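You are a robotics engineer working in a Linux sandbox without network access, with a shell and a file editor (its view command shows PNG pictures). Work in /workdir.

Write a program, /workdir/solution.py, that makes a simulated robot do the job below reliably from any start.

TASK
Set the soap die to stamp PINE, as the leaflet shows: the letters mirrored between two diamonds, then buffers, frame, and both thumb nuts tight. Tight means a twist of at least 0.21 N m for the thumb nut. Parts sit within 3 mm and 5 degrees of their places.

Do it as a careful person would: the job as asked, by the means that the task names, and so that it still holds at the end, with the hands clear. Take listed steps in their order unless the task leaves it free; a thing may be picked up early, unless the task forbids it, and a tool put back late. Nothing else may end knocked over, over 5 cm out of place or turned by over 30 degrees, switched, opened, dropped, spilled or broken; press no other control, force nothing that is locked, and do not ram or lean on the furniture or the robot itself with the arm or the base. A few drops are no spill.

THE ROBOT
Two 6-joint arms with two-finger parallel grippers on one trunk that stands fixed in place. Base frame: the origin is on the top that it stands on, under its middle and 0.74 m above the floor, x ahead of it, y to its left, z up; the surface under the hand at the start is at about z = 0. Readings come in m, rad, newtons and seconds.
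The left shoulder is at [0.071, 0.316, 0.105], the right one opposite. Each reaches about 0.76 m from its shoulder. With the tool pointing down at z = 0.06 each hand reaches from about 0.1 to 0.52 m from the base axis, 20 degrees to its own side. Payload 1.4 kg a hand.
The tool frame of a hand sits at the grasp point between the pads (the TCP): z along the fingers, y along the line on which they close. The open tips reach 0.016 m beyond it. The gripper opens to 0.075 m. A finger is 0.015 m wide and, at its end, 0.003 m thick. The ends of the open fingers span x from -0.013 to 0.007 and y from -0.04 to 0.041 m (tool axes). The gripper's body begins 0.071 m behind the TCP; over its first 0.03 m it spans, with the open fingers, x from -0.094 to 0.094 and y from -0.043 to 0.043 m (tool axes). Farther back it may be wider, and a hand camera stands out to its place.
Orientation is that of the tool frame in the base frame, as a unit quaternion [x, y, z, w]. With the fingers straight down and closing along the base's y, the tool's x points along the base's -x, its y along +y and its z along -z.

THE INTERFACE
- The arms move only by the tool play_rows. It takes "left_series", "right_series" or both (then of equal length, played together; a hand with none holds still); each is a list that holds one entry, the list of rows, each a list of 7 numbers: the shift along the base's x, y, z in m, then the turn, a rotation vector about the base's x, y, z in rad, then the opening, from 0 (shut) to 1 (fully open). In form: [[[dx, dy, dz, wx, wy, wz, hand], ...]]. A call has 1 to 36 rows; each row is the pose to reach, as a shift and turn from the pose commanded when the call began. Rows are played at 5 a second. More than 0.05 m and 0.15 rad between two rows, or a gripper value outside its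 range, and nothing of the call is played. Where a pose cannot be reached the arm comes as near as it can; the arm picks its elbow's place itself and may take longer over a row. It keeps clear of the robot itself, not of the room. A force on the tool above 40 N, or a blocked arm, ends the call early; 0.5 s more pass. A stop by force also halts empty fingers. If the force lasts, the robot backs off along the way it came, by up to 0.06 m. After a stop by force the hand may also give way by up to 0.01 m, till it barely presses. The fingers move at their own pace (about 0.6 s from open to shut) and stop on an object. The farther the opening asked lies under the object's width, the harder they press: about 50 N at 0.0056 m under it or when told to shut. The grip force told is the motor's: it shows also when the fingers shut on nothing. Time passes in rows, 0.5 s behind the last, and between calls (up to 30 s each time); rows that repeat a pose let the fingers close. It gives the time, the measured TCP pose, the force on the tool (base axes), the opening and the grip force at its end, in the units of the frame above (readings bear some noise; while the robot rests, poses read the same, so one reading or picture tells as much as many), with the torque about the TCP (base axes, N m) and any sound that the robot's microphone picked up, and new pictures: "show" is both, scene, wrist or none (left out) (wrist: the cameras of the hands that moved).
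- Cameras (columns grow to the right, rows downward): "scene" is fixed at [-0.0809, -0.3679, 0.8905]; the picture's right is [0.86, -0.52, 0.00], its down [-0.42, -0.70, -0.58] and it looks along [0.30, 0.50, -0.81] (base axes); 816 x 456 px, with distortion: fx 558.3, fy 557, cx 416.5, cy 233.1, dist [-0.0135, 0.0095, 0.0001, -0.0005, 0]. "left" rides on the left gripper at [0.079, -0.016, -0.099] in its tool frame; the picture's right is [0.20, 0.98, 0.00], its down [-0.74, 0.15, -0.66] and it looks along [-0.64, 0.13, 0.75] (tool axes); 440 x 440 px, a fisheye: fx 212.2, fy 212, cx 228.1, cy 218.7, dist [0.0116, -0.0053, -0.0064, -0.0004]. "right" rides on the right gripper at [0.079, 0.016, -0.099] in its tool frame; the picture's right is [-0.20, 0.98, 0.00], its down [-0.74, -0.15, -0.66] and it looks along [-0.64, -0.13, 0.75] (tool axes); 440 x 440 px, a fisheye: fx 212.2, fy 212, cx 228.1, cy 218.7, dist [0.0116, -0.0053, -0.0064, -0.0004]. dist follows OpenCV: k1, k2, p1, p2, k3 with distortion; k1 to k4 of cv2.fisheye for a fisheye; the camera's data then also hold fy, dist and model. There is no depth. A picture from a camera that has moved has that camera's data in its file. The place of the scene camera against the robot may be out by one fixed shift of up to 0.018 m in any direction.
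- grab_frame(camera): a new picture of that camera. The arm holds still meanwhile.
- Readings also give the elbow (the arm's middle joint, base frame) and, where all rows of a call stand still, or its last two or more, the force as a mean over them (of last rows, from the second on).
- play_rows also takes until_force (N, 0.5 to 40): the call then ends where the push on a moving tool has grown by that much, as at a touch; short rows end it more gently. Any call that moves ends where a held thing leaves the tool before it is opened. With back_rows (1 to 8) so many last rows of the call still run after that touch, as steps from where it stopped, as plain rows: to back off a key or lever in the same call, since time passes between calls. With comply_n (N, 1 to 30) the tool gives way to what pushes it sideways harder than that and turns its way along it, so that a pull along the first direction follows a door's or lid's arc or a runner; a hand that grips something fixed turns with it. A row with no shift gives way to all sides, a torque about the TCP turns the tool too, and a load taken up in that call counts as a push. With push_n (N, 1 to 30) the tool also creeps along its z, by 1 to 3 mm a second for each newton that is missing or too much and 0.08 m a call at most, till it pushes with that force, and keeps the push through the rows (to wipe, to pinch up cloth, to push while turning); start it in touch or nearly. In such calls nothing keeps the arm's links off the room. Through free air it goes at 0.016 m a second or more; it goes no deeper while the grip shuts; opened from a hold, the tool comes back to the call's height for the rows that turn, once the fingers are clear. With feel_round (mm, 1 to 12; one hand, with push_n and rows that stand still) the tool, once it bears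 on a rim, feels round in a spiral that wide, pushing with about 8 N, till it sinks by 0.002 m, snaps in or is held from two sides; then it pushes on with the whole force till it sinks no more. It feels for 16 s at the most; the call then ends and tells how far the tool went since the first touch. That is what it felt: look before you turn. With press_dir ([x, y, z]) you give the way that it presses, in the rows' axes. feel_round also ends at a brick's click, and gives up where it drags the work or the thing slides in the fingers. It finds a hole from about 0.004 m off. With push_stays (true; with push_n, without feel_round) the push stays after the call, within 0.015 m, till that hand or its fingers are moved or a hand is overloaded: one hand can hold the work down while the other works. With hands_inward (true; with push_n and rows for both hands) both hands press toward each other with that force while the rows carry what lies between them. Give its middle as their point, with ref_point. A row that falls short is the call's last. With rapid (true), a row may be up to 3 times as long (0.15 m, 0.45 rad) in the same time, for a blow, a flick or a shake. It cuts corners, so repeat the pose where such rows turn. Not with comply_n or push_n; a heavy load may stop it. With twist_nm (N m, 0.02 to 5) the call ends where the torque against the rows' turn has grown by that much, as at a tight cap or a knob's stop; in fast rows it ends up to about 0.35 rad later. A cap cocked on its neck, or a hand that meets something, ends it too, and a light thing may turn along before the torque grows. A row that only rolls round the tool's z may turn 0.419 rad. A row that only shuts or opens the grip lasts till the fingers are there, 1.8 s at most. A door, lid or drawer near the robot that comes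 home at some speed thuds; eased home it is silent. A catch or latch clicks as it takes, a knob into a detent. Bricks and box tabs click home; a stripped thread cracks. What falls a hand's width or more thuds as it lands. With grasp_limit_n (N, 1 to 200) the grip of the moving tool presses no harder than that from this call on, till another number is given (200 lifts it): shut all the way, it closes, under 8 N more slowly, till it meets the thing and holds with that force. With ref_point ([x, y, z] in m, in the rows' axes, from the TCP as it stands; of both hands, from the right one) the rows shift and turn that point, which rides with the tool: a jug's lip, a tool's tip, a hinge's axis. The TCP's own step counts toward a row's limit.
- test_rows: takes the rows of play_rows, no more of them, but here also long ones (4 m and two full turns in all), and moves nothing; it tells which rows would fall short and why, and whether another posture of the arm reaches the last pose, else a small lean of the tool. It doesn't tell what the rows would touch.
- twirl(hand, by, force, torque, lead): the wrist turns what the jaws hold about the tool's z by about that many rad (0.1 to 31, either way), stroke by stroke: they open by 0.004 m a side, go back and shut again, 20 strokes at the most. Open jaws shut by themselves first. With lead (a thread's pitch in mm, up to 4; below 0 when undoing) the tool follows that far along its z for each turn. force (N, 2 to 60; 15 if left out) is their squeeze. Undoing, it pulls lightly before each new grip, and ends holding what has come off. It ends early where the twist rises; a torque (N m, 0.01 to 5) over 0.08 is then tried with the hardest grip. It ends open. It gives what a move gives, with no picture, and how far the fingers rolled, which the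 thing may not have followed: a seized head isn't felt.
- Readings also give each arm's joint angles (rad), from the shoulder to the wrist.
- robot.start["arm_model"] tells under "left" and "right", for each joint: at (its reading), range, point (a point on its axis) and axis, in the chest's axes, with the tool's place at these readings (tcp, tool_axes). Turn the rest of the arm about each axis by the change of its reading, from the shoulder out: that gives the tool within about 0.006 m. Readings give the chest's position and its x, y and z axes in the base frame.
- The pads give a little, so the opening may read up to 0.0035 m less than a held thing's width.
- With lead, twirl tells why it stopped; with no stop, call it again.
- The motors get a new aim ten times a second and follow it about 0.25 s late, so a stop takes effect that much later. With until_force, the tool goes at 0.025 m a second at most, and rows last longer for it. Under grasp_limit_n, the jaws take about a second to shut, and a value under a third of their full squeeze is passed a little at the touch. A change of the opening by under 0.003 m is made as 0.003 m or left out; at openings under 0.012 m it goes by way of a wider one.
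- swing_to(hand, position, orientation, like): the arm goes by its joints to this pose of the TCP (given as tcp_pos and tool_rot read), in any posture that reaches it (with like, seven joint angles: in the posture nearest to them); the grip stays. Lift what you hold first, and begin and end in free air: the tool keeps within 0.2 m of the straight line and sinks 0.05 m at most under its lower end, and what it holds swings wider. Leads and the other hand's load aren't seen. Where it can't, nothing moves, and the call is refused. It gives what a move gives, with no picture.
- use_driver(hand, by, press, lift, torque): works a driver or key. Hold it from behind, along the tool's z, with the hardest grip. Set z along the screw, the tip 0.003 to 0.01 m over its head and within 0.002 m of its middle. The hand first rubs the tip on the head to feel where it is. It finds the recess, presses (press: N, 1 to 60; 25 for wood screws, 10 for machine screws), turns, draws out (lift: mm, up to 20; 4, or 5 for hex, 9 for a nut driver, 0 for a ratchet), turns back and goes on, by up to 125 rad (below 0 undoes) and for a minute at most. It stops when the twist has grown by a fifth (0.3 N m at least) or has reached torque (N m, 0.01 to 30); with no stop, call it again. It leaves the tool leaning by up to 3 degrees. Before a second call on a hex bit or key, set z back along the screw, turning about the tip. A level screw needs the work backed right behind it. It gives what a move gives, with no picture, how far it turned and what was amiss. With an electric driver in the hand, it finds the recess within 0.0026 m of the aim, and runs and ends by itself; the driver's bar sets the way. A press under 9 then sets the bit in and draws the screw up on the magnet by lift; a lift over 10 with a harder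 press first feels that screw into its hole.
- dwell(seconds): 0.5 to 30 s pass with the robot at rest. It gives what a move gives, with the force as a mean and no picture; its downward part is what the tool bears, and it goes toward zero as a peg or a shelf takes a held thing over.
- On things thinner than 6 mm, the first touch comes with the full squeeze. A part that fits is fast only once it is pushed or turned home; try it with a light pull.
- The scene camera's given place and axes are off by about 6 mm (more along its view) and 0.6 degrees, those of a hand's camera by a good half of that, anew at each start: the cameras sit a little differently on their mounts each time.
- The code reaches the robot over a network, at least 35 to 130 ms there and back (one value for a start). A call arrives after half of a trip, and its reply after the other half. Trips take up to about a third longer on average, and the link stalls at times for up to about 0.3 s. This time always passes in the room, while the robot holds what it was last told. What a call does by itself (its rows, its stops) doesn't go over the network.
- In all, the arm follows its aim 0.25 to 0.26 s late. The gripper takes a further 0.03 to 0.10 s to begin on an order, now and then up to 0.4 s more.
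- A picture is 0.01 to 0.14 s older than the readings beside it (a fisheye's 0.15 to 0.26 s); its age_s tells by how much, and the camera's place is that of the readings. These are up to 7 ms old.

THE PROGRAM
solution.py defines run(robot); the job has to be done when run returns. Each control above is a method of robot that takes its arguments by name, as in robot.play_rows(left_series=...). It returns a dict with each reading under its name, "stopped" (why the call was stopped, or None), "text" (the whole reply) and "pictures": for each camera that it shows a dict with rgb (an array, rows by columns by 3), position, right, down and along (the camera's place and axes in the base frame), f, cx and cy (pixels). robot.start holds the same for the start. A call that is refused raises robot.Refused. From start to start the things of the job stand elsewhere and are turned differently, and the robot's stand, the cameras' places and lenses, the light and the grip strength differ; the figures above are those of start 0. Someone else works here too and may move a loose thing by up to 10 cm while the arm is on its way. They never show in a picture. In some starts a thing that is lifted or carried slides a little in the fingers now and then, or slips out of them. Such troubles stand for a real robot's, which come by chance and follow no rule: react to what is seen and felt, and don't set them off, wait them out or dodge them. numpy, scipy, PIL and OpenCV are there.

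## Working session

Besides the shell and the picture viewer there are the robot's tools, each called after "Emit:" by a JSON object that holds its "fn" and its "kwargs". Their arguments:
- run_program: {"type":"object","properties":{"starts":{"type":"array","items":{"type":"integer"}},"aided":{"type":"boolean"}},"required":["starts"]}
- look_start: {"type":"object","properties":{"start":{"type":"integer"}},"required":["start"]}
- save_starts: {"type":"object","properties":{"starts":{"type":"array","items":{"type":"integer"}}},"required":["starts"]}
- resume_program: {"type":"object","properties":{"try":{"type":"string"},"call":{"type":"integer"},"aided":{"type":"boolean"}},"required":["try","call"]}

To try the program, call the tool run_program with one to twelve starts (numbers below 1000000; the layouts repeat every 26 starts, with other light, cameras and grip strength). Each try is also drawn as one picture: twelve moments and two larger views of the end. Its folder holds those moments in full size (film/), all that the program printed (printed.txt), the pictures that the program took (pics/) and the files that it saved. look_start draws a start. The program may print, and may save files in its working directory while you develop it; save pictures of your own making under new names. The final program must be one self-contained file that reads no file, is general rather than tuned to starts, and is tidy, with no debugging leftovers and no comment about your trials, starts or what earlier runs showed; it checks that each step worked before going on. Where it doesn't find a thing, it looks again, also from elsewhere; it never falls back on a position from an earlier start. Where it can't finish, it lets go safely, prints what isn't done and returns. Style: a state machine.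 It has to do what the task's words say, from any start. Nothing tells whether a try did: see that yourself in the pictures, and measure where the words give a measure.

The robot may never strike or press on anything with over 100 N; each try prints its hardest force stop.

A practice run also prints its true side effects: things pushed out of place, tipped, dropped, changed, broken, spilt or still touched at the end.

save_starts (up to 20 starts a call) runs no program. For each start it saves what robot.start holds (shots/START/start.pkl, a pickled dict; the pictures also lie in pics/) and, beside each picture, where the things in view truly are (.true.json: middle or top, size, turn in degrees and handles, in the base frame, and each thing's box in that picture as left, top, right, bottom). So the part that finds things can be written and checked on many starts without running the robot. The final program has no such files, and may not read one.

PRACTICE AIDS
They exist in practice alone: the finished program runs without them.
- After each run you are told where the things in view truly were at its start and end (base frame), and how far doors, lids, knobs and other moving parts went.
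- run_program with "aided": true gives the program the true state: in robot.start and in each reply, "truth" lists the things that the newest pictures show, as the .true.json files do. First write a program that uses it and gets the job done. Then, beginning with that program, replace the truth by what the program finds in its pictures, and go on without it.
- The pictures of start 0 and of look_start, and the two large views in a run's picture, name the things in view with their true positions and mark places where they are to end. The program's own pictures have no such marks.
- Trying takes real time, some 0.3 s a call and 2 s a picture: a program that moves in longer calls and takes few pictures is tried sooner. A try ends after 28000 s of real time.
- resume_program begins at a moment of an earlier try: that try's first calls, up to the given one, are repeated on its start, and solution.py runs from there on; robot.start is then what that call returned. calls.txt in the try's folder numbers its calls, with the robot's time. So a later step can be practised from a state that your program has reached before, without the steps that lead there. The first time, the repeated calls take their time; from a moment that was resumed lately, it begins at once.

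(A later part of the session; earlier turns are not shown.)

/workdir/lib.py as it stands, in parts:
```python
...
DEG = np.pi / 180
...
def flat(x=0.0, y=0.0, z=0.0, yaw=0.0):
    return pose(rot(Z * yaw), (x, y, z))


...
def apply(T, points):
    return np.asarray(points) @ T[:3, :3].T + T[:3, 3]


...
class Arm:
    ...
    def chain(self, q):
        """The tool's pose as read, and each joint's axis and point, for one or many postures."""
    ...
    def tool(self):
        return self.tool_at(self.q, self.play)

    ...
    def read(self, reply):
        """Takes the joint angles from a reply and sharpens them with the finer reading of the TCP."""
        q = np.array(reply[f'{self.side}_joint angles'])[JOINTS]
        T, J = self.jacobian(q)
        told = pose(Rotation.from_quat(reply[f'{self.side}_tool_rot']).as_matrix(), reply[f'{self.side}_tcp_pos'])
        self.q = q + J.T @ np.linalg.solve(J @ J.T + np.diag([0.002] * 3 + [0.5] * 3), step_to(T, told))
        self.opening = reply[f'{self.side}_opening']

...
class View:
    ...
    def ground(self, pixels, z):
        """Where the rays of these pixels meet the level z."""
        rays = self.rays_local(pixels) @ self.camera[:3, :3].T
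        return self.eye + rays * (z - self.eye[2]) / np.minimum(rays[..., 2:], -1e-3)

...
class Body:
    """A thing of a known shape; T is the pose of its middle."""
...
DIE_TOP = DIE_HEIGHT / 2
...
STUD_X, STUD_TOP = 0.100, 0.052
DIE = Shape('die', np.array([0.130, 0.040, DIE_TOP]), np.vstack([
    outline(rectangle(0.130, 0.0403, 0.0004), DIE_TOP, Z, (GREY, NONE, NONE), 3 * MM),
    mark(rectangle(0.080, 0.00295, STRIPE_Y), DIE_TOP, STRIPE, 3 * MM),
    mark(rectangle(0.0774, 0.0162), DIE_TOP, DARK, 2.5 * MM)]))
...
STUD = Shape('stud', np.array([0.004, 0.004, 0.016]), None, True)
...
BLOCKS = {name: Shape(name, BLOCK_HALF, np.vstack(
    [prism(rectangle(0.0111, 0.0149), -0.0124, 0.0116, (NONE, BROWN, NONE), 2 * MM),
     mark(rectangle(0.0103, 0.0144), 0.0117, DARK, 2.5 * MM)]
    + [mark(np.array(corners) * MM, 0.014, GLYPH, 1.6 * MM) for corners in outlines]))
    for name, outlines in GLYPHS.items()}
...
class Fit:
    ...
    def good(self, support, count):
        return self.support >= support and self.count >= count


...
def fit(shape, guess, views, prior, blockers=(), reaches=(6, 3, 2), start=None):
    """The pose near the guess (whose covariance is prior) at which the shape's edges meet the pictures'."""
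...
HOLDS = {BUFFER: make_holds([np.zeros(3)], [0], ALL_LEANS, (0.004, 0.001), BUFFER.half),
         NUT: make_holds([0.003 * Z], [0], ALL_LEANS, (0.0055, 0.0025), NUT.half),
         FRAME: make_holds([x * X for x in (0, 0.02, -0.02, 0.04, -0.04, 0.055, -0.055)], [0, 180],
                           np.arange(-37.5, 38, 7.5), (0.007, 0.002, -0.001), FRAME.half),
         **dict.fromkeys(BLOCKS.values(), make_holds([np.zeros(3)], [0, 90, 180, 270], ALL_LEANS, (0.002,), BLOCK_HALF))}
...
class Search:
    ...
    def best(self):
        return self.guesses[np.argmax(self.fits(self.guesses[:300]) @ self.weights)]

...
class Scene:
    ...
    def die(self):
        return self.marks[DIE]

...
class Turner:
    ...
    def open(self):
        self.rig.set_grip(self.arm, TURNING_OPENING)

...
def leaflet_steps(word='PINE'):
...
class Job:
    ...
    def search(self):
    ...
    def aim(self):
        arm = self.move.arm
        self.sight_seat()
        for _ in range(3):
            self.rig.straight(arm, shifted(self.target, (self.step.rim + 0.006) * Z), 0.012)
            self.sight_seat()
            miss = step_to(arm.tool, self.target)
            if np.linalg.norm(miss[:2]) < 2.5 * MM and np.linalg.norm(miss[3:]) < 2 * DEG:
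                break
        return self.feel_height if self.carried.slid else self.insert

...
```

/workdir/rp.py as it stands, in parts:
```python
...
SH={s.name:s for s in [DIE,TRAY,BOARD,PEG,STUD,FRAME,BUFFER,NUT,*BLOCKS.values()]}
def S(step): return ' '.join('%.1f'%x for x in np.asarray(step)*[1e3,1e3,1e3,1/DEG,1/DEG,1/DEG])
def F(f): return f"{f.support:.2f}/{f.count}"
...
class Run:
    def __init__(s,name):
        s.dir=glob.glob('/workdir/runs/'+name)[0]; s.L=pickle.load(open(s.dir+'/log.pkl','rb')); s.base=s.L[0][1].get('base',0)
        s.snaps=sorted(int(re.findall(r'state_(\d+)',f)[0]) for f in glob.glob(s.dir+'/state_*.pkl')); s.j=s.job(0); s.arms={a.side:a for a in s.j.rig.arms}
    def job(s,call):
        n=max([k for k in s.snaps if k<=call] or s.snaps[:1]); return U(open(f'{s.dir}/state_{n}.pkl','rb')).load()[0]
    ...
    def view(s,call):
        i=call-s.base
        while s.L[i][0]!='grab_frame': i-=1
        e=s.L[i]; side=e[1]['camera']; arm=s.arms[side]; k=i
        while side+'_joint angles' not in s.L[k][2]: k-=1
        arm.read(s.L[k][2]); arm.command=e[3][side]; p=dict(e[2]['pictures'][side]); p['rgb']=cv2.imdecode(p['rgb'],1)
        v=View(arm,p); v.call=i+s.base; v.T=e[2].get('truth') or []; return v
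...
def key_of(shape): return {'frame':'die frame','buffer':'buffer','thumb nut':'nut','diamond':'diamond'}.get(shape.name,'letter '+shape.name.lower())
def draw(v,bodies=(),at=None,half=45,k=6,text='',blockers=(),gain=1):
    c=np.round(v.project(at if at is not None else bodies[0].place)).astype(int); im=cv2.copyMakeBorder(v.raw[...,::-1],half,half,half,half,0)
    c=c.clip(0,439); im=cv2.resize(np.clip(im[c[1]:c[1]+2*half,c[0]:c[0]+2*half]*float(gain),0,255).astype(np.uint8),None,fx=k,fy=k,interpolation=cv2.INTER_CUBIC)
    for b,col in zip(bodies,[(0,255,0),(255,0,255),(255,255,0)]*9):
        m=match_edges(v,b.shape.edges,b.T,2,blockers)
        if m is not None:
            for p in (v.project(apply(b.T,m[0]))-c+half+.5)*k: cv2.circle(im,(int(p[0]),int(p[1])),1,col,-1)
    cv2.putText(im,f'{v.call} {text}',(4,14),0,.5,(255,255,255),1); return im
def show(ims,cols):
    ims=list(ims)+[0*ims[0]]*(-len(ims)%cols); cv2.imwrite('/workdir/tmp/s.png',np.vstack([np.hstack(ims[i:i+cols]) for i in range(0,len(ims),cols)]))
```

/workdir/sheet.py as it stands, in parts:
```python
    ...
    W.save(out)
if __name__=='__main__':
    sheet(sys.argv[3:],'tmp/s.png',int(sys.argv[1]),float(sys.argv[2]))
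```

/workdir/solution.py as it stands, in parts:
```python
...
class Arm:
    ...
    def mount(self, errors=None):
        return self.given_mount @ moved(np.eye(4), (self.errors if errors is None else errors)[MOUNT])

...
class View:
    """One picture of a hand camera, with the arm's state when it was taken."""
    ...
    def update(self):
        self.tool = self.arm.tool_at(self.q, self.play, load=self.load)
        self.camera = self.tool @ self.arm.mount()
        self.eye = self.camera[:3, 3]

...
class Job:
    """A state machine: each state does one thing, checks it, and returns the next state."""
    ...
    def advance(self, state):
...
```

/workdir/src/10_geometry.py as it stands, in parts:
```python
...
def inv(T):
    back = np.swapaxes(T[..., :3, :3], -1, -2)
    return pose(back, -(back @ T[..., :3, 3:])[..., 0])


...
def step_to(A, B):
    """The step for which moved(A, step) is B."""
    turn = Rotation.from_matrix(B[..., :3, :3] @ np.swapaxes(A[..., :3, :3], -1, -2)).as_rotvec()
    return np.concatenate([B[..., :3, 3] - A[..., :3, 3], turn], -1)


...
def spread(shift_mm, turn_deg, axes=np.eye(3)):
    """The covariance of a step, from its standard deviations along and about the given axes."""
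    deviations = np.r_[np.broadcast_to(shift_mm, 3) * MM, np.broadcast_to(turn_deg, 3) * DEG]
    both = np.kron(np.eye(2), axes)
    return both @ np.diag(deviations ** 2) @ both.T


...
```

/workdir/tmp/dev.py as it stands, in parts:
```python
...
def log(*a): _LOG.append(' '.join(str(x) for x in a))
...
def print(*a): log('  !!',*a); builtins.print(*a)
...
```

View /workdir/tmp/s.png

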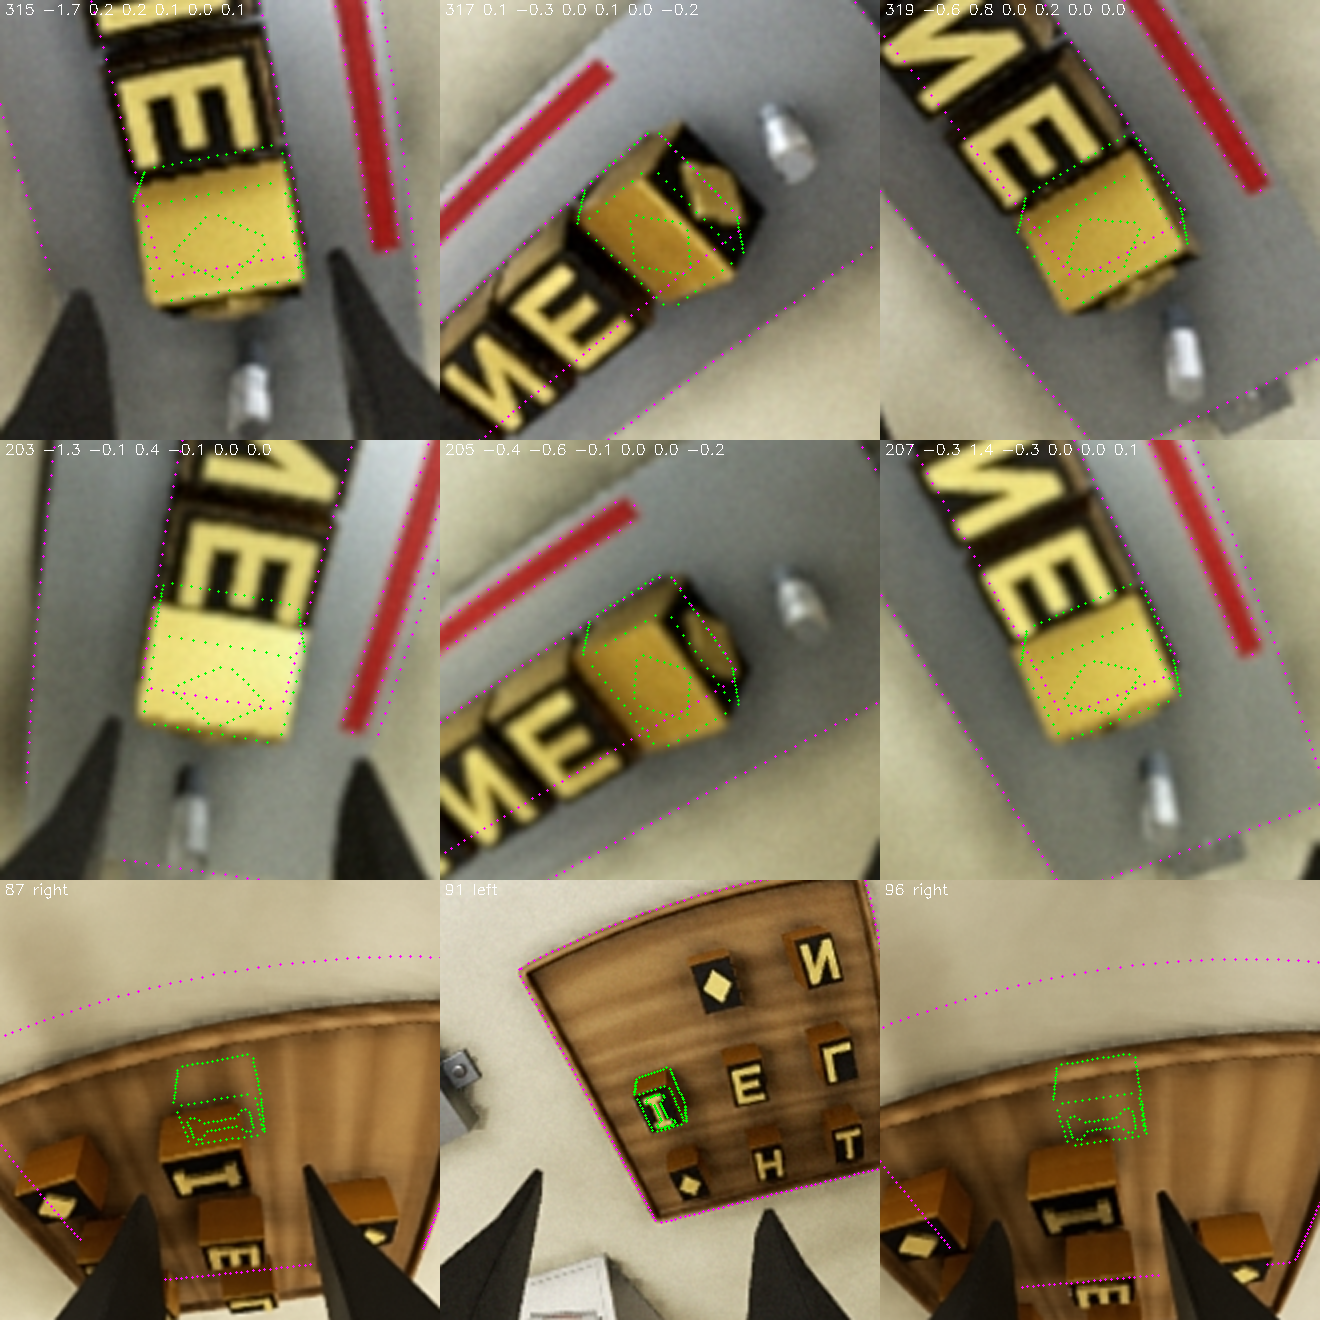

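```bash
cd /workdir && cat src/50_calibration.py && sed -n 1,136p src/20_arm.py
```

```text
# ---------------------------------------------------------------- learning the arms' errors

MODEL_NOISE = spread(0.45, 0.2)


def table_white(views):
    """The colour that the table has in this camera."""
    pixels = np.vstack([view.raw[view.clear > 0][::7] for view in views]).astype(float)
    pixels = pixels[(pixels[:, 1] > 0.8 * pixels[:, 0]) & (pixels[:, 2] > 0.5 * pixels[:, 0]) & (pixels[:, 1] > 90)]
    return np.median(pixels[pixels[:, 1] > np.percentile(pixels[:, 1], 30)], 0)


def find_finger_tips(views):
    """The pixels of both open finger tips, which stay dark while the background changes."""
    brightest = np.max([view.raw[..., 1] for view in views], 0).astype(np.float32)
    view, tips = views[0], []
    for tip in FINGER_TIPS:
        end, root = view.project_local(apply(inv(view.arm.given_mount), [tip, tip * [1, 1.1, 0] - 0.004 * Z]))
        left, top = int(end[0]) - 22, int(end[1]) - 18
        patch = cv2.resize(brightest[top:top + 48, left:left + 44], None, fx=8, fy=8, interpolation=cv2.INTER_CUBIC)
        dark = (patch < np.percentile(patch, [5, 55]).mean()).astype(np.uint8)
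        _, labels, stats, _ = cv2.connectedComponentsWithStats(dark)
        rows, columns = np.nonzero(labels == 1 + np.argmax(stats[1:, cv2.CC_STAT_AREA]))
        pixels = (np.c_[columns, rows] + 0.5) / 8 - 0.5 + (left, top)
        advance = pixels @ unit(end - root)
        tips.append(pixels[advance > advance.max() - 2].mean(0))
    return np.array(tips)


class Calibration:
    """Fits both arms' errors, and the places of large things at rest, to all pictures of those things."""

    def __init__(self, arms):
        self.arms = arms
        self.sightings = {arm: [] for arm in arms}
        self.tips = {}
        self.covariance = np.diag(np.tile(ERROR_SPREAD, len(arms)) ** 2)

    def add(self, view, body, found):
        carry = lever(found.T[:3, 3] - view.tool[:3, 3])
        noise = np.linalg.inv(found.information + np.linalg.inv(LOOSE) / 4) + carry @ MODEL_NOISE @ carry.T
        self.sightings[view.arm].append((view, body, inv(view.camera) @ found.T, np.linalg.inv(np.linalg.cholesky(noise))))

    def arm_misses(self, arm, errors, places):
        """The weighted misses of one arm's sightings, and those of its finger tips."""
        views, bodies, seen, weights = zip(*self.sightings[arm])
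        q, play, load = (np.array([getattr(view, name) for view in views]) for name in ('q', 'play', 'load'))
        cameras = arm.tool_at(q, play, errors, load) @ arm.mount(errors)
        steps = step_to(cameras @ np.array(seen), np.array([places[body] for body in bodies]))
        return (np.array(weights) @ steps[..., None])[..., 0]

    def solve(self, rounds=3):
        bodies = list(dict.fromkeys(sighting[1] for arm in self.arms for sighting in self.sightings[arm]))
        size = len(ERROR_MEAN)
        spreads = np.r_[np.tile(ERROR_SPREAD, len(self.arms)), np.ones(3 * len(bodies))]
        for _ in range(rounds):
            H = np.diag(spreads ** -2.0)
            pull = np.r_[np.concatenate([ERROR_MEAN - arm.errors for arm in self.arms]), np.zeros(3 * len(bodies))]
            pull /= spreads ** 2
            for k, arm in enumerate(self.arms):
                columns = np.r_[k * size:(k + 1) * size, len(self.arms) * size:len(spreads)]
                for misses in (self._sighting_misses, self._tip_misses):
                    miss = misses(arm, bodies, np.zeros(len(columns)))
                    if not miss.size:
                        continue
                    J = np.stack([(misses(arm, bodies, step) - miss).ravel() / 1e-6
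                                  for step in 1e-6 * np.eye(len(columns))], 1)
                    weight = np.repeat(1 / (1 + (miss ** 2).mean(1) / 6), miss.shape[1])
                    H[np.ix_(columns, columns)] += J.T @ (J * weight[:, None])
                    pull[columns] -= J.T @ (weight * miss.ravel())
            self.covariance = np.linalg.inv(H)
            change = self.covariance @ pull
            for k, arm in enumerate(self.arms):
                arm.errors = arm.errors + change[k * size:(k + 1) * size]
            for body, (dx, dy, turn) in zip(bodies, change[len(self.arms) * size:].reshape(-1, 3)):
                body.T = moved(body.T, (dx, dy, 0, 0, 0, turn))

    def _sighting_misses(self, arm, bodies, step):
        if not self.sightings[arm]:
            return np.zeros(0)
        size = len(ERROR_MEAN)
        places = {body: moved(body.T, (dx, dy, 0, 0, 0, turn)) if dx or dy or turn else body.T
                  for body, (dx, dy, turn) in zip(bodies, step[size:].reshape(-1, 3))}
        return self.arm_misses(arm, arm.errors + step[:size], places)

    def _tip_misses(self, arm, bodies, step):
        if arm not in self.tips:
            return np.zeros(0)
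        view, pixels = self.tips[arm]
        mount = arm.mount(arm.errors + step[:len(ERROR_MEAN)])
        return (view.project_local(apply(inv(mount), FINGER_TIPS)) - pixels).reshape(1, -1) / 0.5


# ---------------------------------------------------------------- the arms

SIDES = ('left', 'right')
JOINTS = [0, 1, 3, 4, 5, 6]
FULL_OPENING = 0.075
FRICTION_LAG = np.array([0.25, 0.7, 0.6, 0.45, 0.35, 0.3]) * DEG
JOINT_MARGIN = np.array([5, 5, 3, 2, 5, 3]) * DEG

# How an arm truly stands against its readings: the usual size and the spread of each error.
OFFSET, SAG, PLAY, STAND, MOUNT = slice(0, 6), slice(6, 12), slice(12, 18), slice(18, 21), slice(21, 27)
ERROR_MEAN = np.r_[np.zeros(6), np.array([0, 0.03, 0.25, 0.8, 0.8, 0]) * DEG, np.array([0.08, 0, 0, 0, 0, 0]) * DEG,
                   0, 0, -1.3 * DEG, np.zeros(6)]
ERROR_SPREAD = np.r_[np.array([2, 2, 2, 3, 3, 5]) * DEG, np.array([0.01, 0.08, 0.12, 0.4, 0.6, 0.01]) * DEG,
                     np.array([0.1, 0.03, 0.03, 0.03, 0.04, 0.04]) * DEG, 1.5 * MM, 0.3 * DEG, 0.5 * DEG,
                     np.array([3, 3, 7]) * MM, np.full(3, 0.4 * DEG)]


def camera_pose(picture):
    axes = np.array([picture['right'], picture['down'], picture['along']]).T
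    return pose(Rotation.from_matrix(axes).as_matrix(), picture['position'])


class Arm:
    """The kinematics of one arm, its learnt errors, and what it was last told and read."""

    def __init__(self, start, side):
        model, chest = start['arm_model'][side], np.array(start['chest position'])
        self.side = side
        self.zero = np.array(model['at'])[JOINTS]
        self.limits = np.array(model['range'])[JOINTS].T
        self.points = np.array(model['point'])[JOINTS] + chest
        self.axes = unit(np.array(model['axis'])[JOINTS])
        self.skews = np.array([np.cross(np.eye(3), axis) for axis in self.axes])
        self.tool0 = pose(Rotation.from_matrix(np.array(model['tool_axes']).T).as_matrix(), model['tcp'] + chest)
        self.foot = self.points[0]
        self.errors = ERROR_MEAN.copy()
        self.read(start)
        self.command, self.grip = self.q.copy(), FULL_OPENING
        self.given_mount = inv(self.chain(self.q)[0]) @ camera_pose(start['pictures'][side])
        self.white, self.barred = None, []

    def chain(self, q):
        """The tool's pose as read, and each joint's axis and point, for one or many postures."""
        turn = (q - self.zero)[..., None, None]
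        R = np.eye(3) + np.sin(turn) * self.skews + (1 - np.cos(turn)) * (self.skews @ self.skews)
        links = pose(R, self.points - (R @ self.points[..., None])[..., 0])
        for i in range(1, 6):
            links[..., i, :, :] = links[..., i - 1, :, :] @ links[..., i, :, :]
        axes = (links[..., :3, :3] @ self.axes[..., None])[..., 0]
        points = (links[..., :3, :3] @ self.points[..., None])[..., 0] + links[..., :3, 3]
        return links[..., 5, :, :] @ self.tool0, axes, points

    def jacobian(self, q):
        T, axes, points = self.chain(q)
        return T, np.swapaxes(np.concatenate([np.cross(axes, T[..., None, :3, 3] - points), axes], -1), -1, -2)

    def load(self, q):
        """The torque that the arm's own weight puts on each joint."""
        T, axes, p = self.chain(q)
        p = np.moveaxis(p, -2, 0)
        masses = ((1.4, (p[1] + p[2]) / 2, 1), (1.0, (p[2] + p[3]) / 2, 2), (0.45, p[4], 3),
                  (0.75, 0.6 * p[5] + 0.4 * T[..., :3, 3], 5))
        moments = sum(np.cross(centre - p, -9.81 * mass * Z).T * (np.arange(6) <= last)
                      for mass, centre, last in masses)
        return (np.moveaxis(moments.T, 0, -2) * axes).sum(-1)

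    def stand(self, errors):
        lift, roll, pitch = errors[STAND]
        R = rot([roll, pitch, 0])
        return pose(R, self.foot - R @ self.foot + lift * Z)

    def tool_at(self, q, play=0.0, errors=None, load=None):
        """Where the tool truly is when the joints read q."""
        e = self.errors if errors is None else errors
        load = self.load(q) if load is None else load
        return self.stand(e) @ self.chain(q + e[OFFSET] + e[SAG] * load + e[PLAY] * play)[0]

    def mount(self, errors=None):
        return self.given_mount @ moved(np.eye(4), (self.errors if errors is None else errors)[MOUNT])

    @property
    def play(self):
        return np.tanh((self.q - self.command) / 0.004)

    @property
    def tool(self):
        return self.tool_at(self.q, self.play)

    def solve(self, T):
        """The joint readings that put the tool at T (one pose or many), and whether it is in reach."""
        goal = inv(self.stand(self.errors)) @ T
        q = np.zeros(T.shape[:-2] + (6,)) + [0, 0.3, 1.5, 1.2, np.pi / 2, 0]
        azimuth = self.azimuth(goal[..., :3, 3])
        q[..., 0] = azimuth * self.axes[0, 2]
        q[..., 5] = wrap(np.arctan2(-goal[..., 0, 1], goal[..., 1, 1]) - azimuth)
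        for _ in range(25):
            now, J = self.jacobian(q)
            miss = step_to(now, goal)
            Jt = np.swapaxes(J, -1, -2)
            change = np.linalg.solve(Jt @ J + 2e-5 * np.eye(6), Jt @ miss[..., None])[..., 0]
            q = q + change / np.maximum(1, np.abs(change).max(-1, keepdims=True) / 0.4)
            if np.abs(miss).max() < 1e-5:
                break
        q[..., 5] = wrap(q[..., 5])
        true = q
        for _ in range(3):
            q = true - self.errors[OFFSET] - self.errors[SAG] * self.load(q)
        inside = (q > self.limits[0] + JOINT_MARGIN) & (q < self.limits[1] - JOINT_MARGIN)
        return q, inside.all(-1) & (np.abs(miss).max(-1) < 3e-4)

    def azimuth(self, place):
        return np.arctan2(place[..., 1] - self.foot[1], place[..., 0] - self.foot[0])

    def radius(self, place):
        return np.hypot(place[..., 1] - self.foot[1], place[..., 0] - self.foot[0])

    def read(self, reply):
        """Takes the joint angles from a reply and sharpens them with the finer reading of the TCP."""
        q = np.array(reply[f'{self.side}_joint angles'])[JOINTS]
        T, J = self.jacobian(q)
        told = pose(Rotation.from_quat(reply[f'{self.side}_tool_rot']).as_matrix(), reply[f'{self.side}_tcp_pos'])
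        self.q = q + J.T @ np.linalg.solve(J @ J.T + np.diag([0.002] * 3 + [0.5] * 3), step_to(T, told))
        self.opening = reply[f'{self.side}_opening']

    def read_picture(self, picture):
        """Takes the joint angles from the camera's place that comes with a picture."""
        for _ in range(3):
            T, J = self.jacobian(self.q)
            self.q = self.q + np.linalg.solve(J, step_to(T, camera_pose(picture) @ inv(self.given_mount)))


def hand_down(place, yaw):
    """The tool pointing down at a place, closing across the direction yaw."""
    return pose(rot(Z * yaw) @ np.diag([-1.0, 1, -1]), place)
```

```bash
cd /workdir && cat > tmp/dabs.py <<'EOF'
import sys,re,glob
for d in sorted(glob.glob('/workdir/runs/'+sys.argv[1]+'_start*'),key=lambda s:int(s.split('start')[1])):
    out=[];cur=[]
    for l in open(d+'/log.txt'):
        m=re.match(r'\s+dab (\S+) (\S+) (\S+) .*rim (\d+)',l)
        if m: cur.append('%s,%s,%s'%m.groups()[:3])
        elif cur and (' check' in l or 'FAILED' in l):
            name=l.split()[2]
            if len(sys.argv)<3 or re.search(sys.argv[2],l): out.append(name[:3]+('!' if 'FAILED' in l else '')+':'+' '.join(cur[:6])+(' +%d'%(len(cur)-6) if len(cur)>6 else ''))
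            cur=[]
            if len(out)>=int(sys.argv[3] if len(sys.argv)>3 else 7): break
    print(d.split('start')[1],' | '.join(out))
EOF
python3 tmp/dabs.py 021 . 6
```

```text
0 P:0.1,-1.3,-0.5 0.9,-1.2,-1.0 | I:0.1,0.1,6.6 -0.3,-1.0,-0.8 -0.3,-1.5,-1.2 | N:-0.2,-1.6,3.6 -0.2,-2.3,3.4 | E:1.0,-1.2,3.6 1.1,-1.1,3.3 | dia:-0.6,-1.2,0.6 0.1,-0.6,-0.0 | dia:0.6,0.2,0.2 0.1,-1.1,0.1
1 P:-0.2,-1.4,8.3 0.1,0.6,1.1 0.4,0.6,1.0 | I!:-0.4,1.3,6.0 0.0,1.7,5.8 0.0,1.2,5.8 -0.5,0.9,5.7 -0.7,0.6,5.6 -0.2,1.0,5.6 +6 | I:-0.3,1.6,-1.2 0.1,1.9,-1.3 | N:-0.3,0.7,-0.1 0.5,0.7,-0.4 | E:0.1,1.3,0.2 0.4,1.8,-0.8 | dia:-0.6,1.1,-0.0 -0.3,1.6,-0.1
2 P:-0.9,-0.2,-0.8 -0.7,-1.3,-1.7 | I:-0.6,-1.4,-0.8 -0.6,-1.5,-1.3 | N:-0.7,1.7,0.1 -1.1,2.4,-0.0 | E:-1.2,1.2,-0.6 -0.9,1.5,-1.0 | dia:-1.0,0.7,-0.6 -0.9,2.0,-1.3 | dia:-0.6,1.6,-0.6 -0.6,1.6,-0.9
4 P:0.1,-0.3,-0.2 0.0,-0.7,-0.4 | I:0.7,-1.3,2.0 1.3,-1.8,1.5 | N:-1.2,1.0,7.2 -1.3,0.3,7.4 0.2,-0.4,-0.1 0.3,-1.3,-0.2 | E:0.9,-0.5,0.0 0.5,-1.4,-0.3 | dia:0.2,-0.8,1.8 0.4,-1.7,1.3 | dia:-0.0,-0.1,0.8 0.3,-0.5,0.1
5 P:0.8,-0.1,-0.1 0.7,-0.1,-1.0 | I:-1.6,1.6,-1.1 -1.5,1.4,-1.3 | N:-1.3,1.9,-0.8 -1.8,1.3,-1.5 | E:-1.3,2.1,-0.5 -1.4,1.8,-1.2 | dia:-0.9,2.7,-0.4 -1.1,2.9,-1.1 | dia:-4.5,1.9,5.8 -1.2,0.4,1.4 -1.4,0.5,1.1
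7 P:-1.0,-1.0,-0.8 -1.1,-0.6,-1.2 | I:-1.1,-0.5,1.5 -1.4,0.4,0.9 | N:-0.3,1.7,0.2 -0.3,1.8,-0.2 | E:0.1,1.2,-0.7 0.3,2.0,-1.0 | dia:-0.4,0.8,-0.1 0.1,0.7,-0.4 | dia:-1.2,-0.2,6.6 -0.2,1.7,-0.0 -0.1,1.0,-0.5
8 P:1.7,0.3,-1.2 2.9,0.2,-1.9 | I!:-2.1,-0.1,5.0 0.1,1.8,4.9 -1.2,0.6,5.2 -2.2,1.1,4.9 -0.7,1.9,4.8 -1.2,1.3,4.5 +5 | I:-0.8,1.1,6.4 -1.2,-0.7,6.3 0.8,0.9,0.1 1.5,1.3,-0.8 | N:1.8,1.7,2.8 2.2,2.8,2.5 | E!:-0.7,-0.2,4.4 -1.1,0.2,3.8 -0.8,0.3,4.1 -0.6,-0.1,4.1 -0.2,-1.4,3.9 | E:-0.5,0.9,6.3 1.3,0.3,-0.2 1.5,1.3,-1.2
13 P:-0.1,0.7,-0.3 0.8,0.7,-0.9 | I:-2.3,0.7,6.9 0.4,-0.5,0.7 0.1,-0.2,-0.3 | N:-0.6,0.3,-0.8 -0.1,0.5,-1.3 | E:-1.8,1.5,6.4 -0.3,0.2,-0.4 -0.0,0.5,-0.8 | dia!:-2.0,-0.1,4.6 -2.7,0.4,4.1 -2.9,-0.0,3.6 -2.0,-0.5,3.5 | dia!:-3.1,0.5,25.0 -3.6,-0.6,24.5 -4.4,-1.3,24.2 -3.7,-5.5,22.8 -3.5,-5.3,22.5 -2.5,-8.7,24.4 +6
14 P:0.0,0.4,1.7 -0.1,0.6,0.5 | I:-0.7,1.1,-0.1 -0.9,2.3,-0.4 | N:-1.0,-1.1,1.7 -1.2,-0.6,0.9 | E:-0.5,-0.2,1.7 -1.0,0.4,-1.1 | dia:-2.7,1.8,8.6 -2.0,2.5,8.5 -2.0,2.2,8.4 -1.6,2.3,8.4 -1.6,2.7,8.9 -3.1,2.7,8.4 +3 | dia:0.4,-0.7,1.6 0.4,-0.3,-1.3
18 P:0.6,1.6,-0.4 1.0,1.5,-0.7
19 P:-1.0,-1.1,6.4 0.4,-0.8,-0.5 0.9,-0.9,-0.9 | I:1.1,-0.7,-0.7 1.1,-1.5,-1.0 | N:-1.6,-0.9,6.8 -1.3,-1.5,6.7 -0.8,-1.3,6.8 0.5,-1.0,-0.9 0.7,-1.4,-1.2 | E:0.5,-0.6,2.6 0.7,0.0,2.1 | dia:0.9,-0.7,0.4 1.1,-0.8,-0.6 | dia:-1.4,-1.3,7.6 -0.8,-1.4,8.0 -0.6,-1.2,7.9 0.7,-0.3,0.3 0.9,-0.6,-0.1
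23 P:-2.1,0.3,6.2 -1.4,-0.8,6.3 -1.6,-0.4,6.3 -1.0,-0.1,6.4 -1.4,-0.1,6.3 -1.0,-0.9,6.5 +2 | I:-1.3,-0.4,6.5 -1.4,-0.4,6.5 0.7,0.1,-0.9 0.7,-0.2,-1.4 | N:-1.5,-0.2,7.2 0.6,-0.7,-0.2 0.6,0.2,-0.8 | E:-0.3,0.8,-0.5 -0.2,1.2,-0.8 | dia:0.1,0.1,6.9 -0.5,0.9,6.7 -0.5,1.4,6.7 -0.0,1.2,6.7 -0.7,0.7,7.0 -0.6,-0.3,0.1 +1 | dia:-0.1,-0.5,3.0 0.1,-0.9,1.9
```

```bash
cd /workdir && cat > tmp/tr.py <<'EOF'
import sys
from rp import *
r=Run(sys.argv[1]); a,b=int(sys.argv[2]),int(sys.argv[3]); side=sys.argv[4]; key=sys.argv[5]
arm=r.arms[side]; ref=None
for c in range(a,b+1):
    e=r.L[c-r.base]; rep=e[2]
    if side+'_joint angles' in rep: arm.read(rep)
    nxt=r.L[c+1-r.base][3] if c+1-r.base<len(r.L) else e[3]
    arm.command=nxt[side]
    T=arm.tool; ref=T if ref is None else ref
    ts=[t for t in rep.get('truth') or [] if key in t['name']]
    t=min(ts,key=lambda t:np.linalg.norm(np.array(t['centre'])-T[:3,3])) if ts else None
    print(c,e[3]['tag'][:7],e[0][:5],'tool',(T[:3,3]*1e3).round(1),'cmd-act',S(step_to(arm.chain(arm.q)[0],arm.chain(arm.command)[0]))[:16],'op',rep.get(side+'_opening'),'F',rep.get(side+'_ft_force'),(np.array(t['centre'])*1e3).round().astype(int) if t else '',t and t['tilt'],t and t['yaw'])
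EOF
./py tmp/tr.py 021_start13 187 203 left diamond; ./py tmp/tr.py 021_start8 306 315 right diamond
```

```text
187 aim grab_ tool [197.  532.2 129.1] cmd-act 105.9 -228.2 -74 op None F None [159 524  19] 0 -91.0
188 insert play_ tool [300.9 319.2  51.7] cmd-act -0.8 -0.8 1.5 -0 op 0.0293 F [0.1, 0.4, -1.8] [321 312  38] 1 -90.0
189 insert play_ tool [298.9 318.3  50.2] cmd-act 1.3 0.1 3.1 -0.4 op 0.0293 F [2.0, 0.7, -1.7] [319 311  37] 1 -90.0
190 insert play_ tool [298.7 318.4  50.6] cmd-act 1.4 0.0 2.6 -0.3 op 0.0293 F [-2.1, -1.0, -2.6] [319 311  38] 1 -90.0
191 insert play_ tool [298.2 318.4  47.1] cmd-act 2.0 0.1 -3.0 -0. op 0.0293 F [-1.2, 0.1, 2.5] [318 311  34] 1 -90.0
192 insert play_ tool [296.7 317.8  48.9] cmd-act 1.5 0.6 1.9 0.1  op 0.0293 F [0.8, -0.2, -1.2] [316 311  36] 1 -90.0
193 insert grab_ tool [296.7 317.8  48.9] cmd-act 1.5 0.6 1.9 0.1  op None F None [316 311  36] 1 -90.0
194 insert play_ tool [299.3 318.5  51.8] cmd-act 1.5 -0.0 1.6 -0. op 0.0293 F [0.6, -0.1, -0.9] [319 311  39] 1 -90.0
195 insert play_ tool [299.9 319.3  51.9] cmd-act 0.8 -0.7 1.4 -0. op 0.0293 F [1.6, 0.0, -0.7] [320 311  38] 0 -90.0
196 insert play_ tool [299.4 319.   51.7] cmd-act 1.3 -0.5 1.7 -0. op 0.0293 F [-0.8, -0.6, -1.0] [320 312  38] 0 -90.0
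197 insert play_ tool [298.  318.9  46.8] cmd-act 2.8 -0.4 -2.5 0. op 0.0293 F [-1.7, -0.3, 3.8] [318 311  34] 1 -90.0
198 press_h play_ tool [297.7 318.5  46.3] cmd-act 1.0 0.3 -7.8 0.3 op 0.0293 F [-0.5, 1.3, 7.3] [318 311  34] 0 -90.0
199 press_h play_ tool [298.7 317.8  46.7] cmd-act 1.1 0.0 -4.4 0.2 op 0.0293 F [0.0, 1.2, 4.3] [319 311  34] 0 -90.0
200 press_h play_ tool [298.6 318.   46.2] cmd-act 0.1 0.8 -7.6 0.3 op 0.0293 F [-1.6, 2.0, 6.3] [319 311  34] 1 -90.0
201 press_h play_ tool [298.4 317.7  43.1] cmd-act 0.4 1.1 -4.5 0.3 op 0.0384 F [-0.2, 1.2, 0.8] [320 317  27] 66 -90.0
202 press_h play_ tool [297.5 316.9  84.5] cmd-act 0.9 0.8 -0.5 0.1 op 0.0384 F [-1.6, 0.6, -0.7] [320 317  27] 66 -90.0
203 check grab_ tool [297.5 316.9  84.5] cmd-act 0.9 0.8 -0.5 0.1 op None F None [320 317  27] 66 -90.0
306 insert play_ tool [ 256.  -232.9   45.5] cmd-act 0.9 1.1 1.2 0.0  op 0.0295 F [1.2, 1.2, -0.5] [ 266 -237   36] 1 -91.0
307 insert grab_ tool [ 256.  -232.9   45.5] cmd-act 0.9 1.1 1.2 0.0  op None F None [ 266 -237   36] 1 -91.0
308 insert play_ tool [ 257.9 -231.6   50.7] cmd-act 1.2 -3.7 3.4 -1. op 0.0295 F [-0.2, 0.8, -1.1] [ 269 -238   41] 8 -91.0
309 insert play_ tool [ 258.8 -231.6   51.5] cmd-act 0.4 -3.7 2.6 -1. op 0.0295 F [-0.1, -0.6, -1.8] [ 269 -238   42] 8 -91.0
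310 insert play_ tool [ 258.7 -231.3   51.5] cmd-act 0.5 -3.9 2.6 -1. op 0.0295 F [0.6, 0.1, 0.5] [ 269 -238   42] 8 -91.0
311 insert play_ tool [ 259.7 -231.6   42.7] cmd-act -0.5 -3.7 2.5 -1 op 0.0295 F [1.1, 1.2, -1.7] [ 270 -237   33] 9 -91.0
312 press_h play_ tool [ 259.6 -231.4   42. ] cmd-act -0.1 -1.3 -2.5 - op 0.0295 F [-1.7, -0.6, 0.3] [ 270 -237   33] 9 -91.0
313 press_h play_ tool [ 259.4 -230.9   41.9] cmd-act -0.0 -1.6 -2.4 - op 0.0375 F [-1.3, -0.6, 1.1] [ 270 -231   28] 57 -90.0
314 press_h play_ tool [ 258.9 -231.9   84.6] cmd-act 0.4 0.8 -0.8 0.0 op 0.0375 F [-0.7, -0.1, -1.2] [ 270 -231   28] 57 -90.0
315 check grab_ tool [ 258.9 -231.9   84.6] cmd-act 0.4 0.8 -0.8 0.0 op None F None [ 270 -231   28] 57 -90.0
```

```bash
cd /workdir && cat > tmp/b3.py <<'EOF'
from rp import *
ims=[]
def held_guess(v,sh):
    hold=HOLDS[sh]; best=None
    for h in hold.T[(np.abs(hold.T[:,2,2]+1)<1e-6)&(hold.width>.025)]:
        g=v.tool@inv(h); f=fit(sh,g,[v],spread((2,0.4,0.5),(0.6,1.2,0.6),v.tool[:3,:3]),(),(4,2,2))
        if best is None or f.support>best.support: best=f
    return Body(sh,best.T)
for name,cs in (('021_start13',(181,183,187,193)),):
    r=Run(name); j=r.job(cs[0]); sc=j.scene
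    for c in cs:
        v=r.view(c); b=held_guess(v,BLOCKS['diamond']); bl=sc.studs+sc.seated+[b]
        f=fit(DIE,sc.die.T,[v],spread((4,4,.8),(.25,.25,1.5)),bl,(5,3,2,2))
        print(c,S(step_to(sc.die.T,f.T)),F(f),'sd',(np.sqrt(np.diag(np.linalg.inv(f.information+np.linalg.inv(spread((4,4,.8),(.25,.25,1.5))))))[:3]*1e3).round(2))
        ims.append(draw(v,[Body(DIE,f.T)],at=v.ground(v.centre+(0,-30),0.02),half=165,k=2,blockers=bl))
show(ims,2)
EOF
./py tmp/b3.py
```

```text
181 -1.0 0.1 0.4 -0.0 0.0 0.0 0.54/257 sd [0.2 0.5 0.6]
183 -0.4 -1.8 3.0 0.1 0.0 0.1 0.62/202 sd [0.2 0.9 0.5]
187 -0.7 -3.4 3.0 -0.0 0.0 -0.1 0.61/205 sd [0.2 0.9 0.5]
193 -0.3 -3.3 3.3 -0.1 -0.0 -0.2 0.70/200 sd [0.1 0.9 0.3]
```

View /workdir/tmp/s.png

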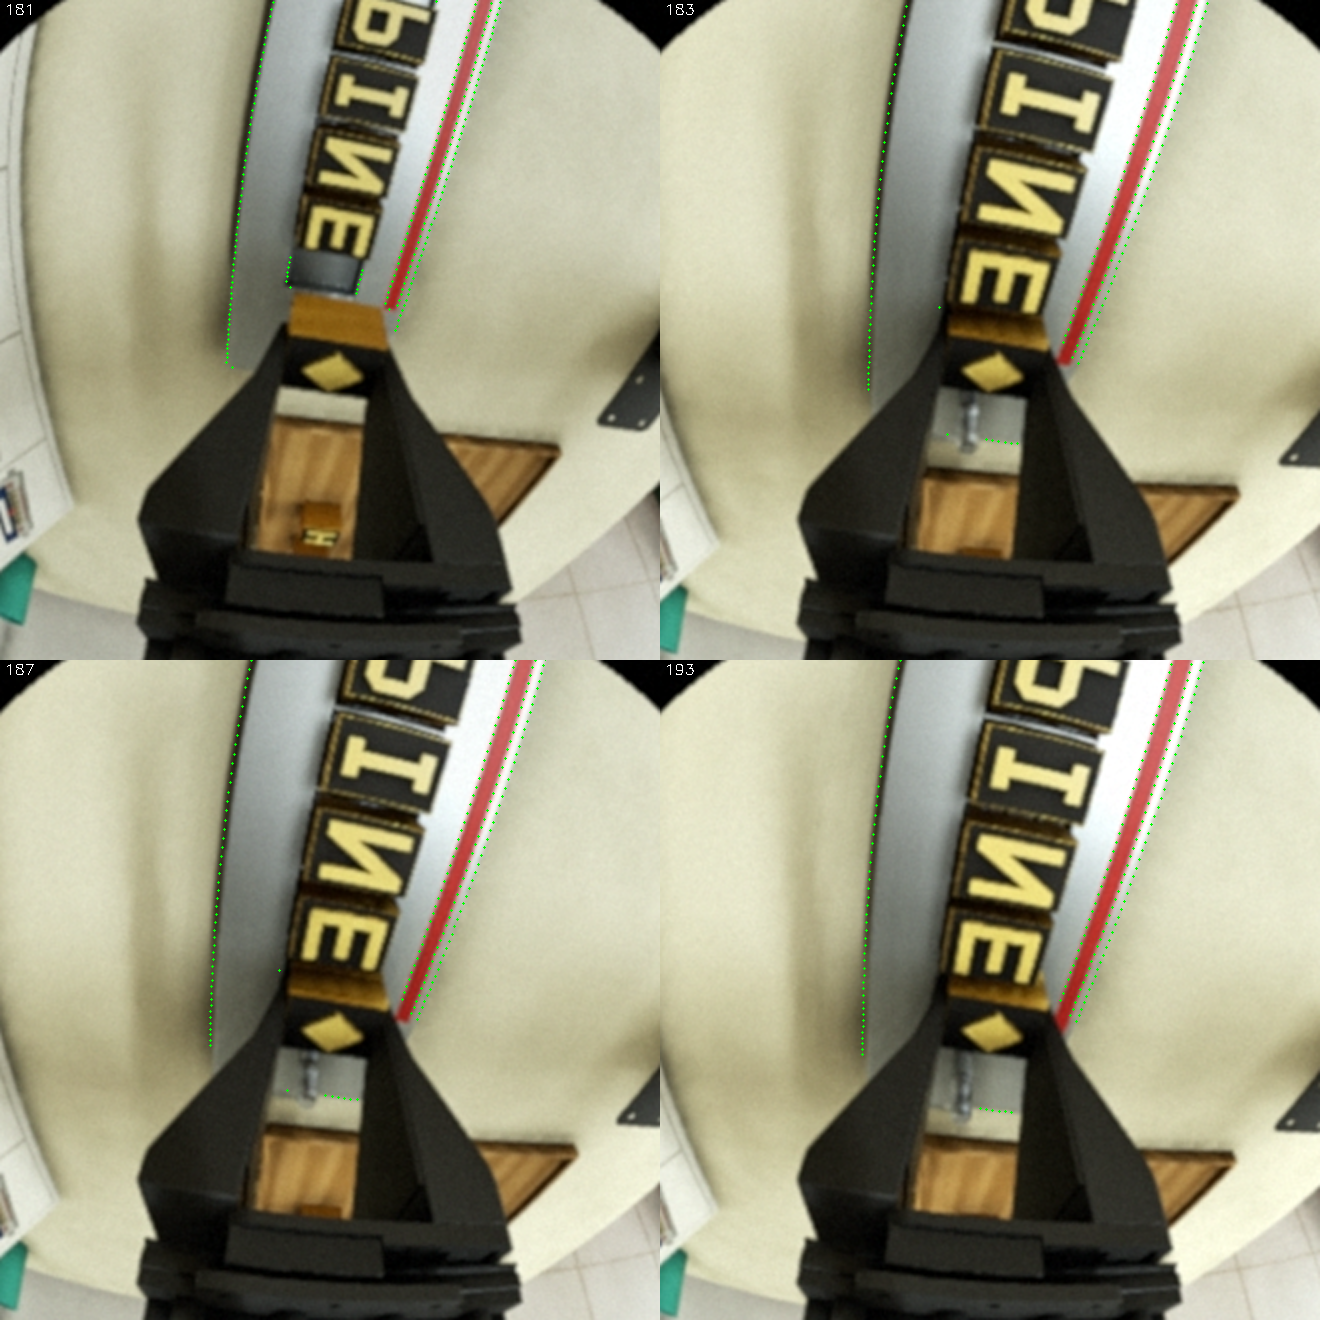

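```bash
cd /workdir && ls runs/021_start0 | head -20; tail -1 runs/021_start*/log.txt | grep real | head -12 | tr '\n' ';'; nproc; free -g | head -2; cat py mk.sh build.py
```

```text
calls.txt
film
film.png
log.pkl
log.txt
pics
printed.txt
solution.py
state_117.pkl
state_140.pkl
state_169.pkl
state_197.pkl
state_231.pkl
state_40.pkl
state_65.pkl
state_94.pkl
2
               total        used        free      shared  buff/cache   available
Mem:               3           0           3           0           0           3
#!/bin/bash
cd /workdir; OMP_NUM_THREADS=1 PYTHONPATH=/workdir:$PYTHONPATH exec python3 "$@"
#!/bin/bash
cd /workdir; cat exp/common.py "$@" > tmp/dev.py; python3 build.py tmp/dev.py; python3 -m py_compile solution.py
"""python3 build.py [devfile]: src/*.py -> lib.py; solution.py = lib (+ devfile)"""
import glob,sys
s=''.join(open(f).read() for f in sorted(glob.glob('/workdir/src/*.py')))
open('/workdir/lib.py','w').write(s)
if len(sys.argv)>1:
    open('/workdir/solution.py','w').write(s+('' if sys.argv[1]=='final' else '\n\n'+open(sys.argv[1]).read()))tail: option used in invalid context -- 1
```

```bash
cd /workdir && grep -h "^real" runs/021_start*/log.txt | tr '\n' ';'; cat > replay2.py <<'EOF'
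"""replay2.py RUN...: replays a dev run with its own solution.py and saves the aiming views -> tmp/aim_RUN.pkl"""
import sys,pickle,importlib.util,cv2,numpy as np,os
class End(Exception): pass
class Fake:
    class Refused(Exception): pass
    def __init__(s,L): s.L=L; s.i=0; s.start=s.unpack(L[0][2]); s.truth=None
    def unpack(s,r): return {**r,'pictures':{k:{**p,'rgb':cv2.imdecode(p['rgb'],1)} for k,p in r['pictures'].items()}}
    def __getattr__(s,name):
        def f(**k):
            s.i+=1
            if s.i>=len(s.L) or s.L[s.i][0]!=name: raise End((s.i,name))
            s.truth=s.L[s.i][2].get('truth') or s.truth
            return s.unpack(s.L[s.i][2])
        return f
def load(run):
    d='/workdir/runs/'+run; spec=importlib.util.spec_from_file_location('sol',d+'/solution.py'); m=importlib.util.module_from_spec(spec); sys.modules['sol']=m; spec.loader.exec_module(m)
    m.print=lambda *a:None
    return m,Fake(pickle.load(open(d+'/log.pkl','rb')))
def pack_view(v): return dict(png=cv2.imencode('.png',v.raw)[1],focal=v.focal,centre=v.centre,distortion=v.distortion,opening=v.opening,tool=v.tool,camera=v.camera,eye=v.eye,white=v.arm.white,mount=v.arm.mount(),side=v.arm.side)
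def unpack_view(d,lib):
    v=lib.View.__new__(lib.View); v.__dict__.update(d); v.raw=cv2.imdecode(d['png'],1); v._colour=v._clear=None
    v.arm=type('A',(),dict(white=d['white'],mount=lambda s:d['mount'],side=d['side'],opening=d['opening'],tool=d['tool']))(); return v
if __name__=='__main__':
    for run in sys.argv[1:]:
        m,fake=load(run); out=[]
        class J(m.Job):
            def note_dab(s,off): pass
            def sight_carried(s):
                g=s.carried.gripped; v=m.Job.sight_carried(s)
                out.append(dict(run=run,call=fake.i,state=s.state,view=pack_view(v),gripped=g,T=s.carried.T,width=s.carried.width,die=s.scene.die.T,goal=s.move.goal,final=s.move.final,step=s.steps.index(s.step),
                    seated=[(b.shape.name,b.T) for b in s.scene.seated],loose=[(b.shape.name,b.T) for b in s.scene.loose],truth=fake.truth,tries=s.step.tries)); return v
        j=J(fake); state=j.survey
        try:
            while state and j.step.tries<3: j.state=state.__name__; state=j.advance(state)
        except End as e: print('diverged',e)
        pickle.dump(out,open(f'/workdir/tmp/aim_{run}.pkl','wb')); print(run,fake.i,len(out))
EOF
(time ./py replay2.py 021_start{0,1,2,4,5,7}) > tmp/o1.txt 2>&1 &
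(time ./py replay2.py 021_start{8,13,14,18,19,23}) > tmp/o2.txt 2>&1; wait; cat tmp/o1.txt tmp/o2.txt
```

```text
real 1234 s, cpu 24 s pics 154;real 1464 s, cpu 22 s pics 173;real 2335 s, cpu 31 s pics 206;real 1657 s, cpu 29 s pics 191;real 361 s, cpu 12 s pics 51;real 1282 s, cpu 19 s pics 166;real 1179 s, cpu 20 s pics 153;real 913 s, cpu 77 s pics 139;real 1468 s, cpu 25 s pics 179;real 1231 s, cpu 20 s pics 159;real 1330 s, cpu 24 s pics 165;real 2412 s, cpu 31 s pics 203;021_start0 302 34
021_start1 396 46
021_start2 305 31
021_start4 413 49
021_start5 312 38
021_start7 345 36

real	1m6.288s
user	1m5.524s
sys	0m0.468s
021_start8 496 62
021_start13 389 51
021_start14 419 46
021_start18 104 5
021_start19 367 43
021_start23 437 46

real	1m20.018s
user	1m18.779s
sys	0m0.586s
```

```bash
cd /workdir && cat > tmp/aimset.py <<'EOF'
import pickle,glob,numpy as np,lib,cv2
from lib import *
from replay2 import unpack_view
from rp import SH,S,F,key_of,draw,show
TD={0:(.32,.15),1:(.22,-.3),2:(.32,-.25),4:(.32,.15),5:(.32,.25),7:(.32,-.25),8:(.27,-.3),13:(.32,.25),14:(.3677,-.1273),18:(.32,-.15),19:(.32,.25),23:(.32,-.25),3:None}
STEPS=leaflet_steps()
def samples(pat='021*',states=('aim','insert','feel_height'),most=4):
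    for f in sorted(glob.glob(f'/workdir/tmp/aim_{pat}.pkl'),key=lambda s:int(s[:-4].split('start')[1])):
        k=int(f[:-4].split('start')[1]); n={}
        for d in pickle.load(open(f,'rb')):
            if d['state'] not in states or d['tries']: continue
            n[d['step']]=n.get(d['step'],0)+1
            if n[d['step']]>most: continue
            st=STEPS[d['step']]; v=unpack_view(d['view'],lib); v.call=d['call']; d['v']=v; d['st']=st; d['k']=k
            Td=flat(*TD[k],DIE_TOP,(-45 if k==14 else -90)*DEG); d['Td']=Td
            ts=[t for t in d['truth'] if key_of(st.shape) in t['name']]
            near=apply(Td@inv(d['die']),(v.tool@d['T'])[:3,3])
            if not ts: continue
            t=min(ts,key=lambda t:np.linalg.norm(np.array(t['centre'])-near))
            if np.linalg.norm(np.array(t['centre'])-near)>.015: continue
            d['true']=apply(inv(Td),np.array(t['centre'])); d['tilt']=t['tilt']
            d['bodies']=[Body(SH[n_],T) for n_,T in d['seated']]
            d['studs']=[Body(STUD,d['die']@flat(x,0,DIE_TOP+STUD.half[2])) for x in (-STUD_X,STUD_X)]
            yield d
def report(name,E,D):
    E=np.array(E)*1e3; sg=np.array([np.sign(d['v'].tool[:3,0]@d['die'][:3,0]) for d in D])
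    bl=np.array([d['step']<6 for d in D]); low=np.array([d['true'][2]<.045 for d in D])
    s=name.ljust(26)
    for m in (bl&low,bl&~low,~bl&low):
        e=E[m]; s+=' | n%d x* %.2f rms %s max %s'%(m.sum(),(e[:,0]*sg[m]).mean(),np.sqrt((e**2).mean(0)).round(2).tolist(),np.abs(e).max(0).round(1).tolist())+' z %.1f'%e[:,2].mean()
    print(s)
EOF
cat > tmp/b4.py <<'EOF'
from aimset import *
np.set_printoptions(precision=2)
D=list(samples()); print(len(D))
for d in D:
    v=d['v']; g=v.tool@d['gripped']
    d['held']=Body(d['st'].shape,fit(d['st'].shape,g,[v],spread((.8,.4,.5),(.6,1.2,.6),v.tool[:3,:3]),d['bodies'],(4,2,2)).T)
D=[d for d in D if d['tilt']<4 or d['step']>5]
def run(name,f):
    E=[apply(inv(f(d)),d['held'].place)-d['true'] for d in D]; report(name,E,D); return np.array(E)
def fitter(z,tilt=.25):
    def f(d):
        r=fit(DIE,d['die'],[d['v']],spread((4,4,z),(tilt,tilt,1.5)),d['studs']+d['bodies']+[d['held']],(5,3,2,2)); return r.T if r.good(.5,40) else d['die']
    return f
run('global',lambda d:d['die'])
for z,t in ((.8,.25),(.3,.15),(.05,.02)): run(f'z {z} t {t}',fitter(z,t))
EOF
PYTHONPATH=tmp ./py tmp/b4.py
```

```text
Traceback (most recent call last):
  File "/workdir/tmp/b4.py", line 1, in <module>
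    from aimset import *
  File "/workdir/tmp/aimset.py", line 1, in <module>
    import pickle,glob,numpy as np,lib,cv2
  File "/workdir/lib.py", line 5, in <module>
    import cv2
ModuleNotFoundError: No module named 'cv2'
```

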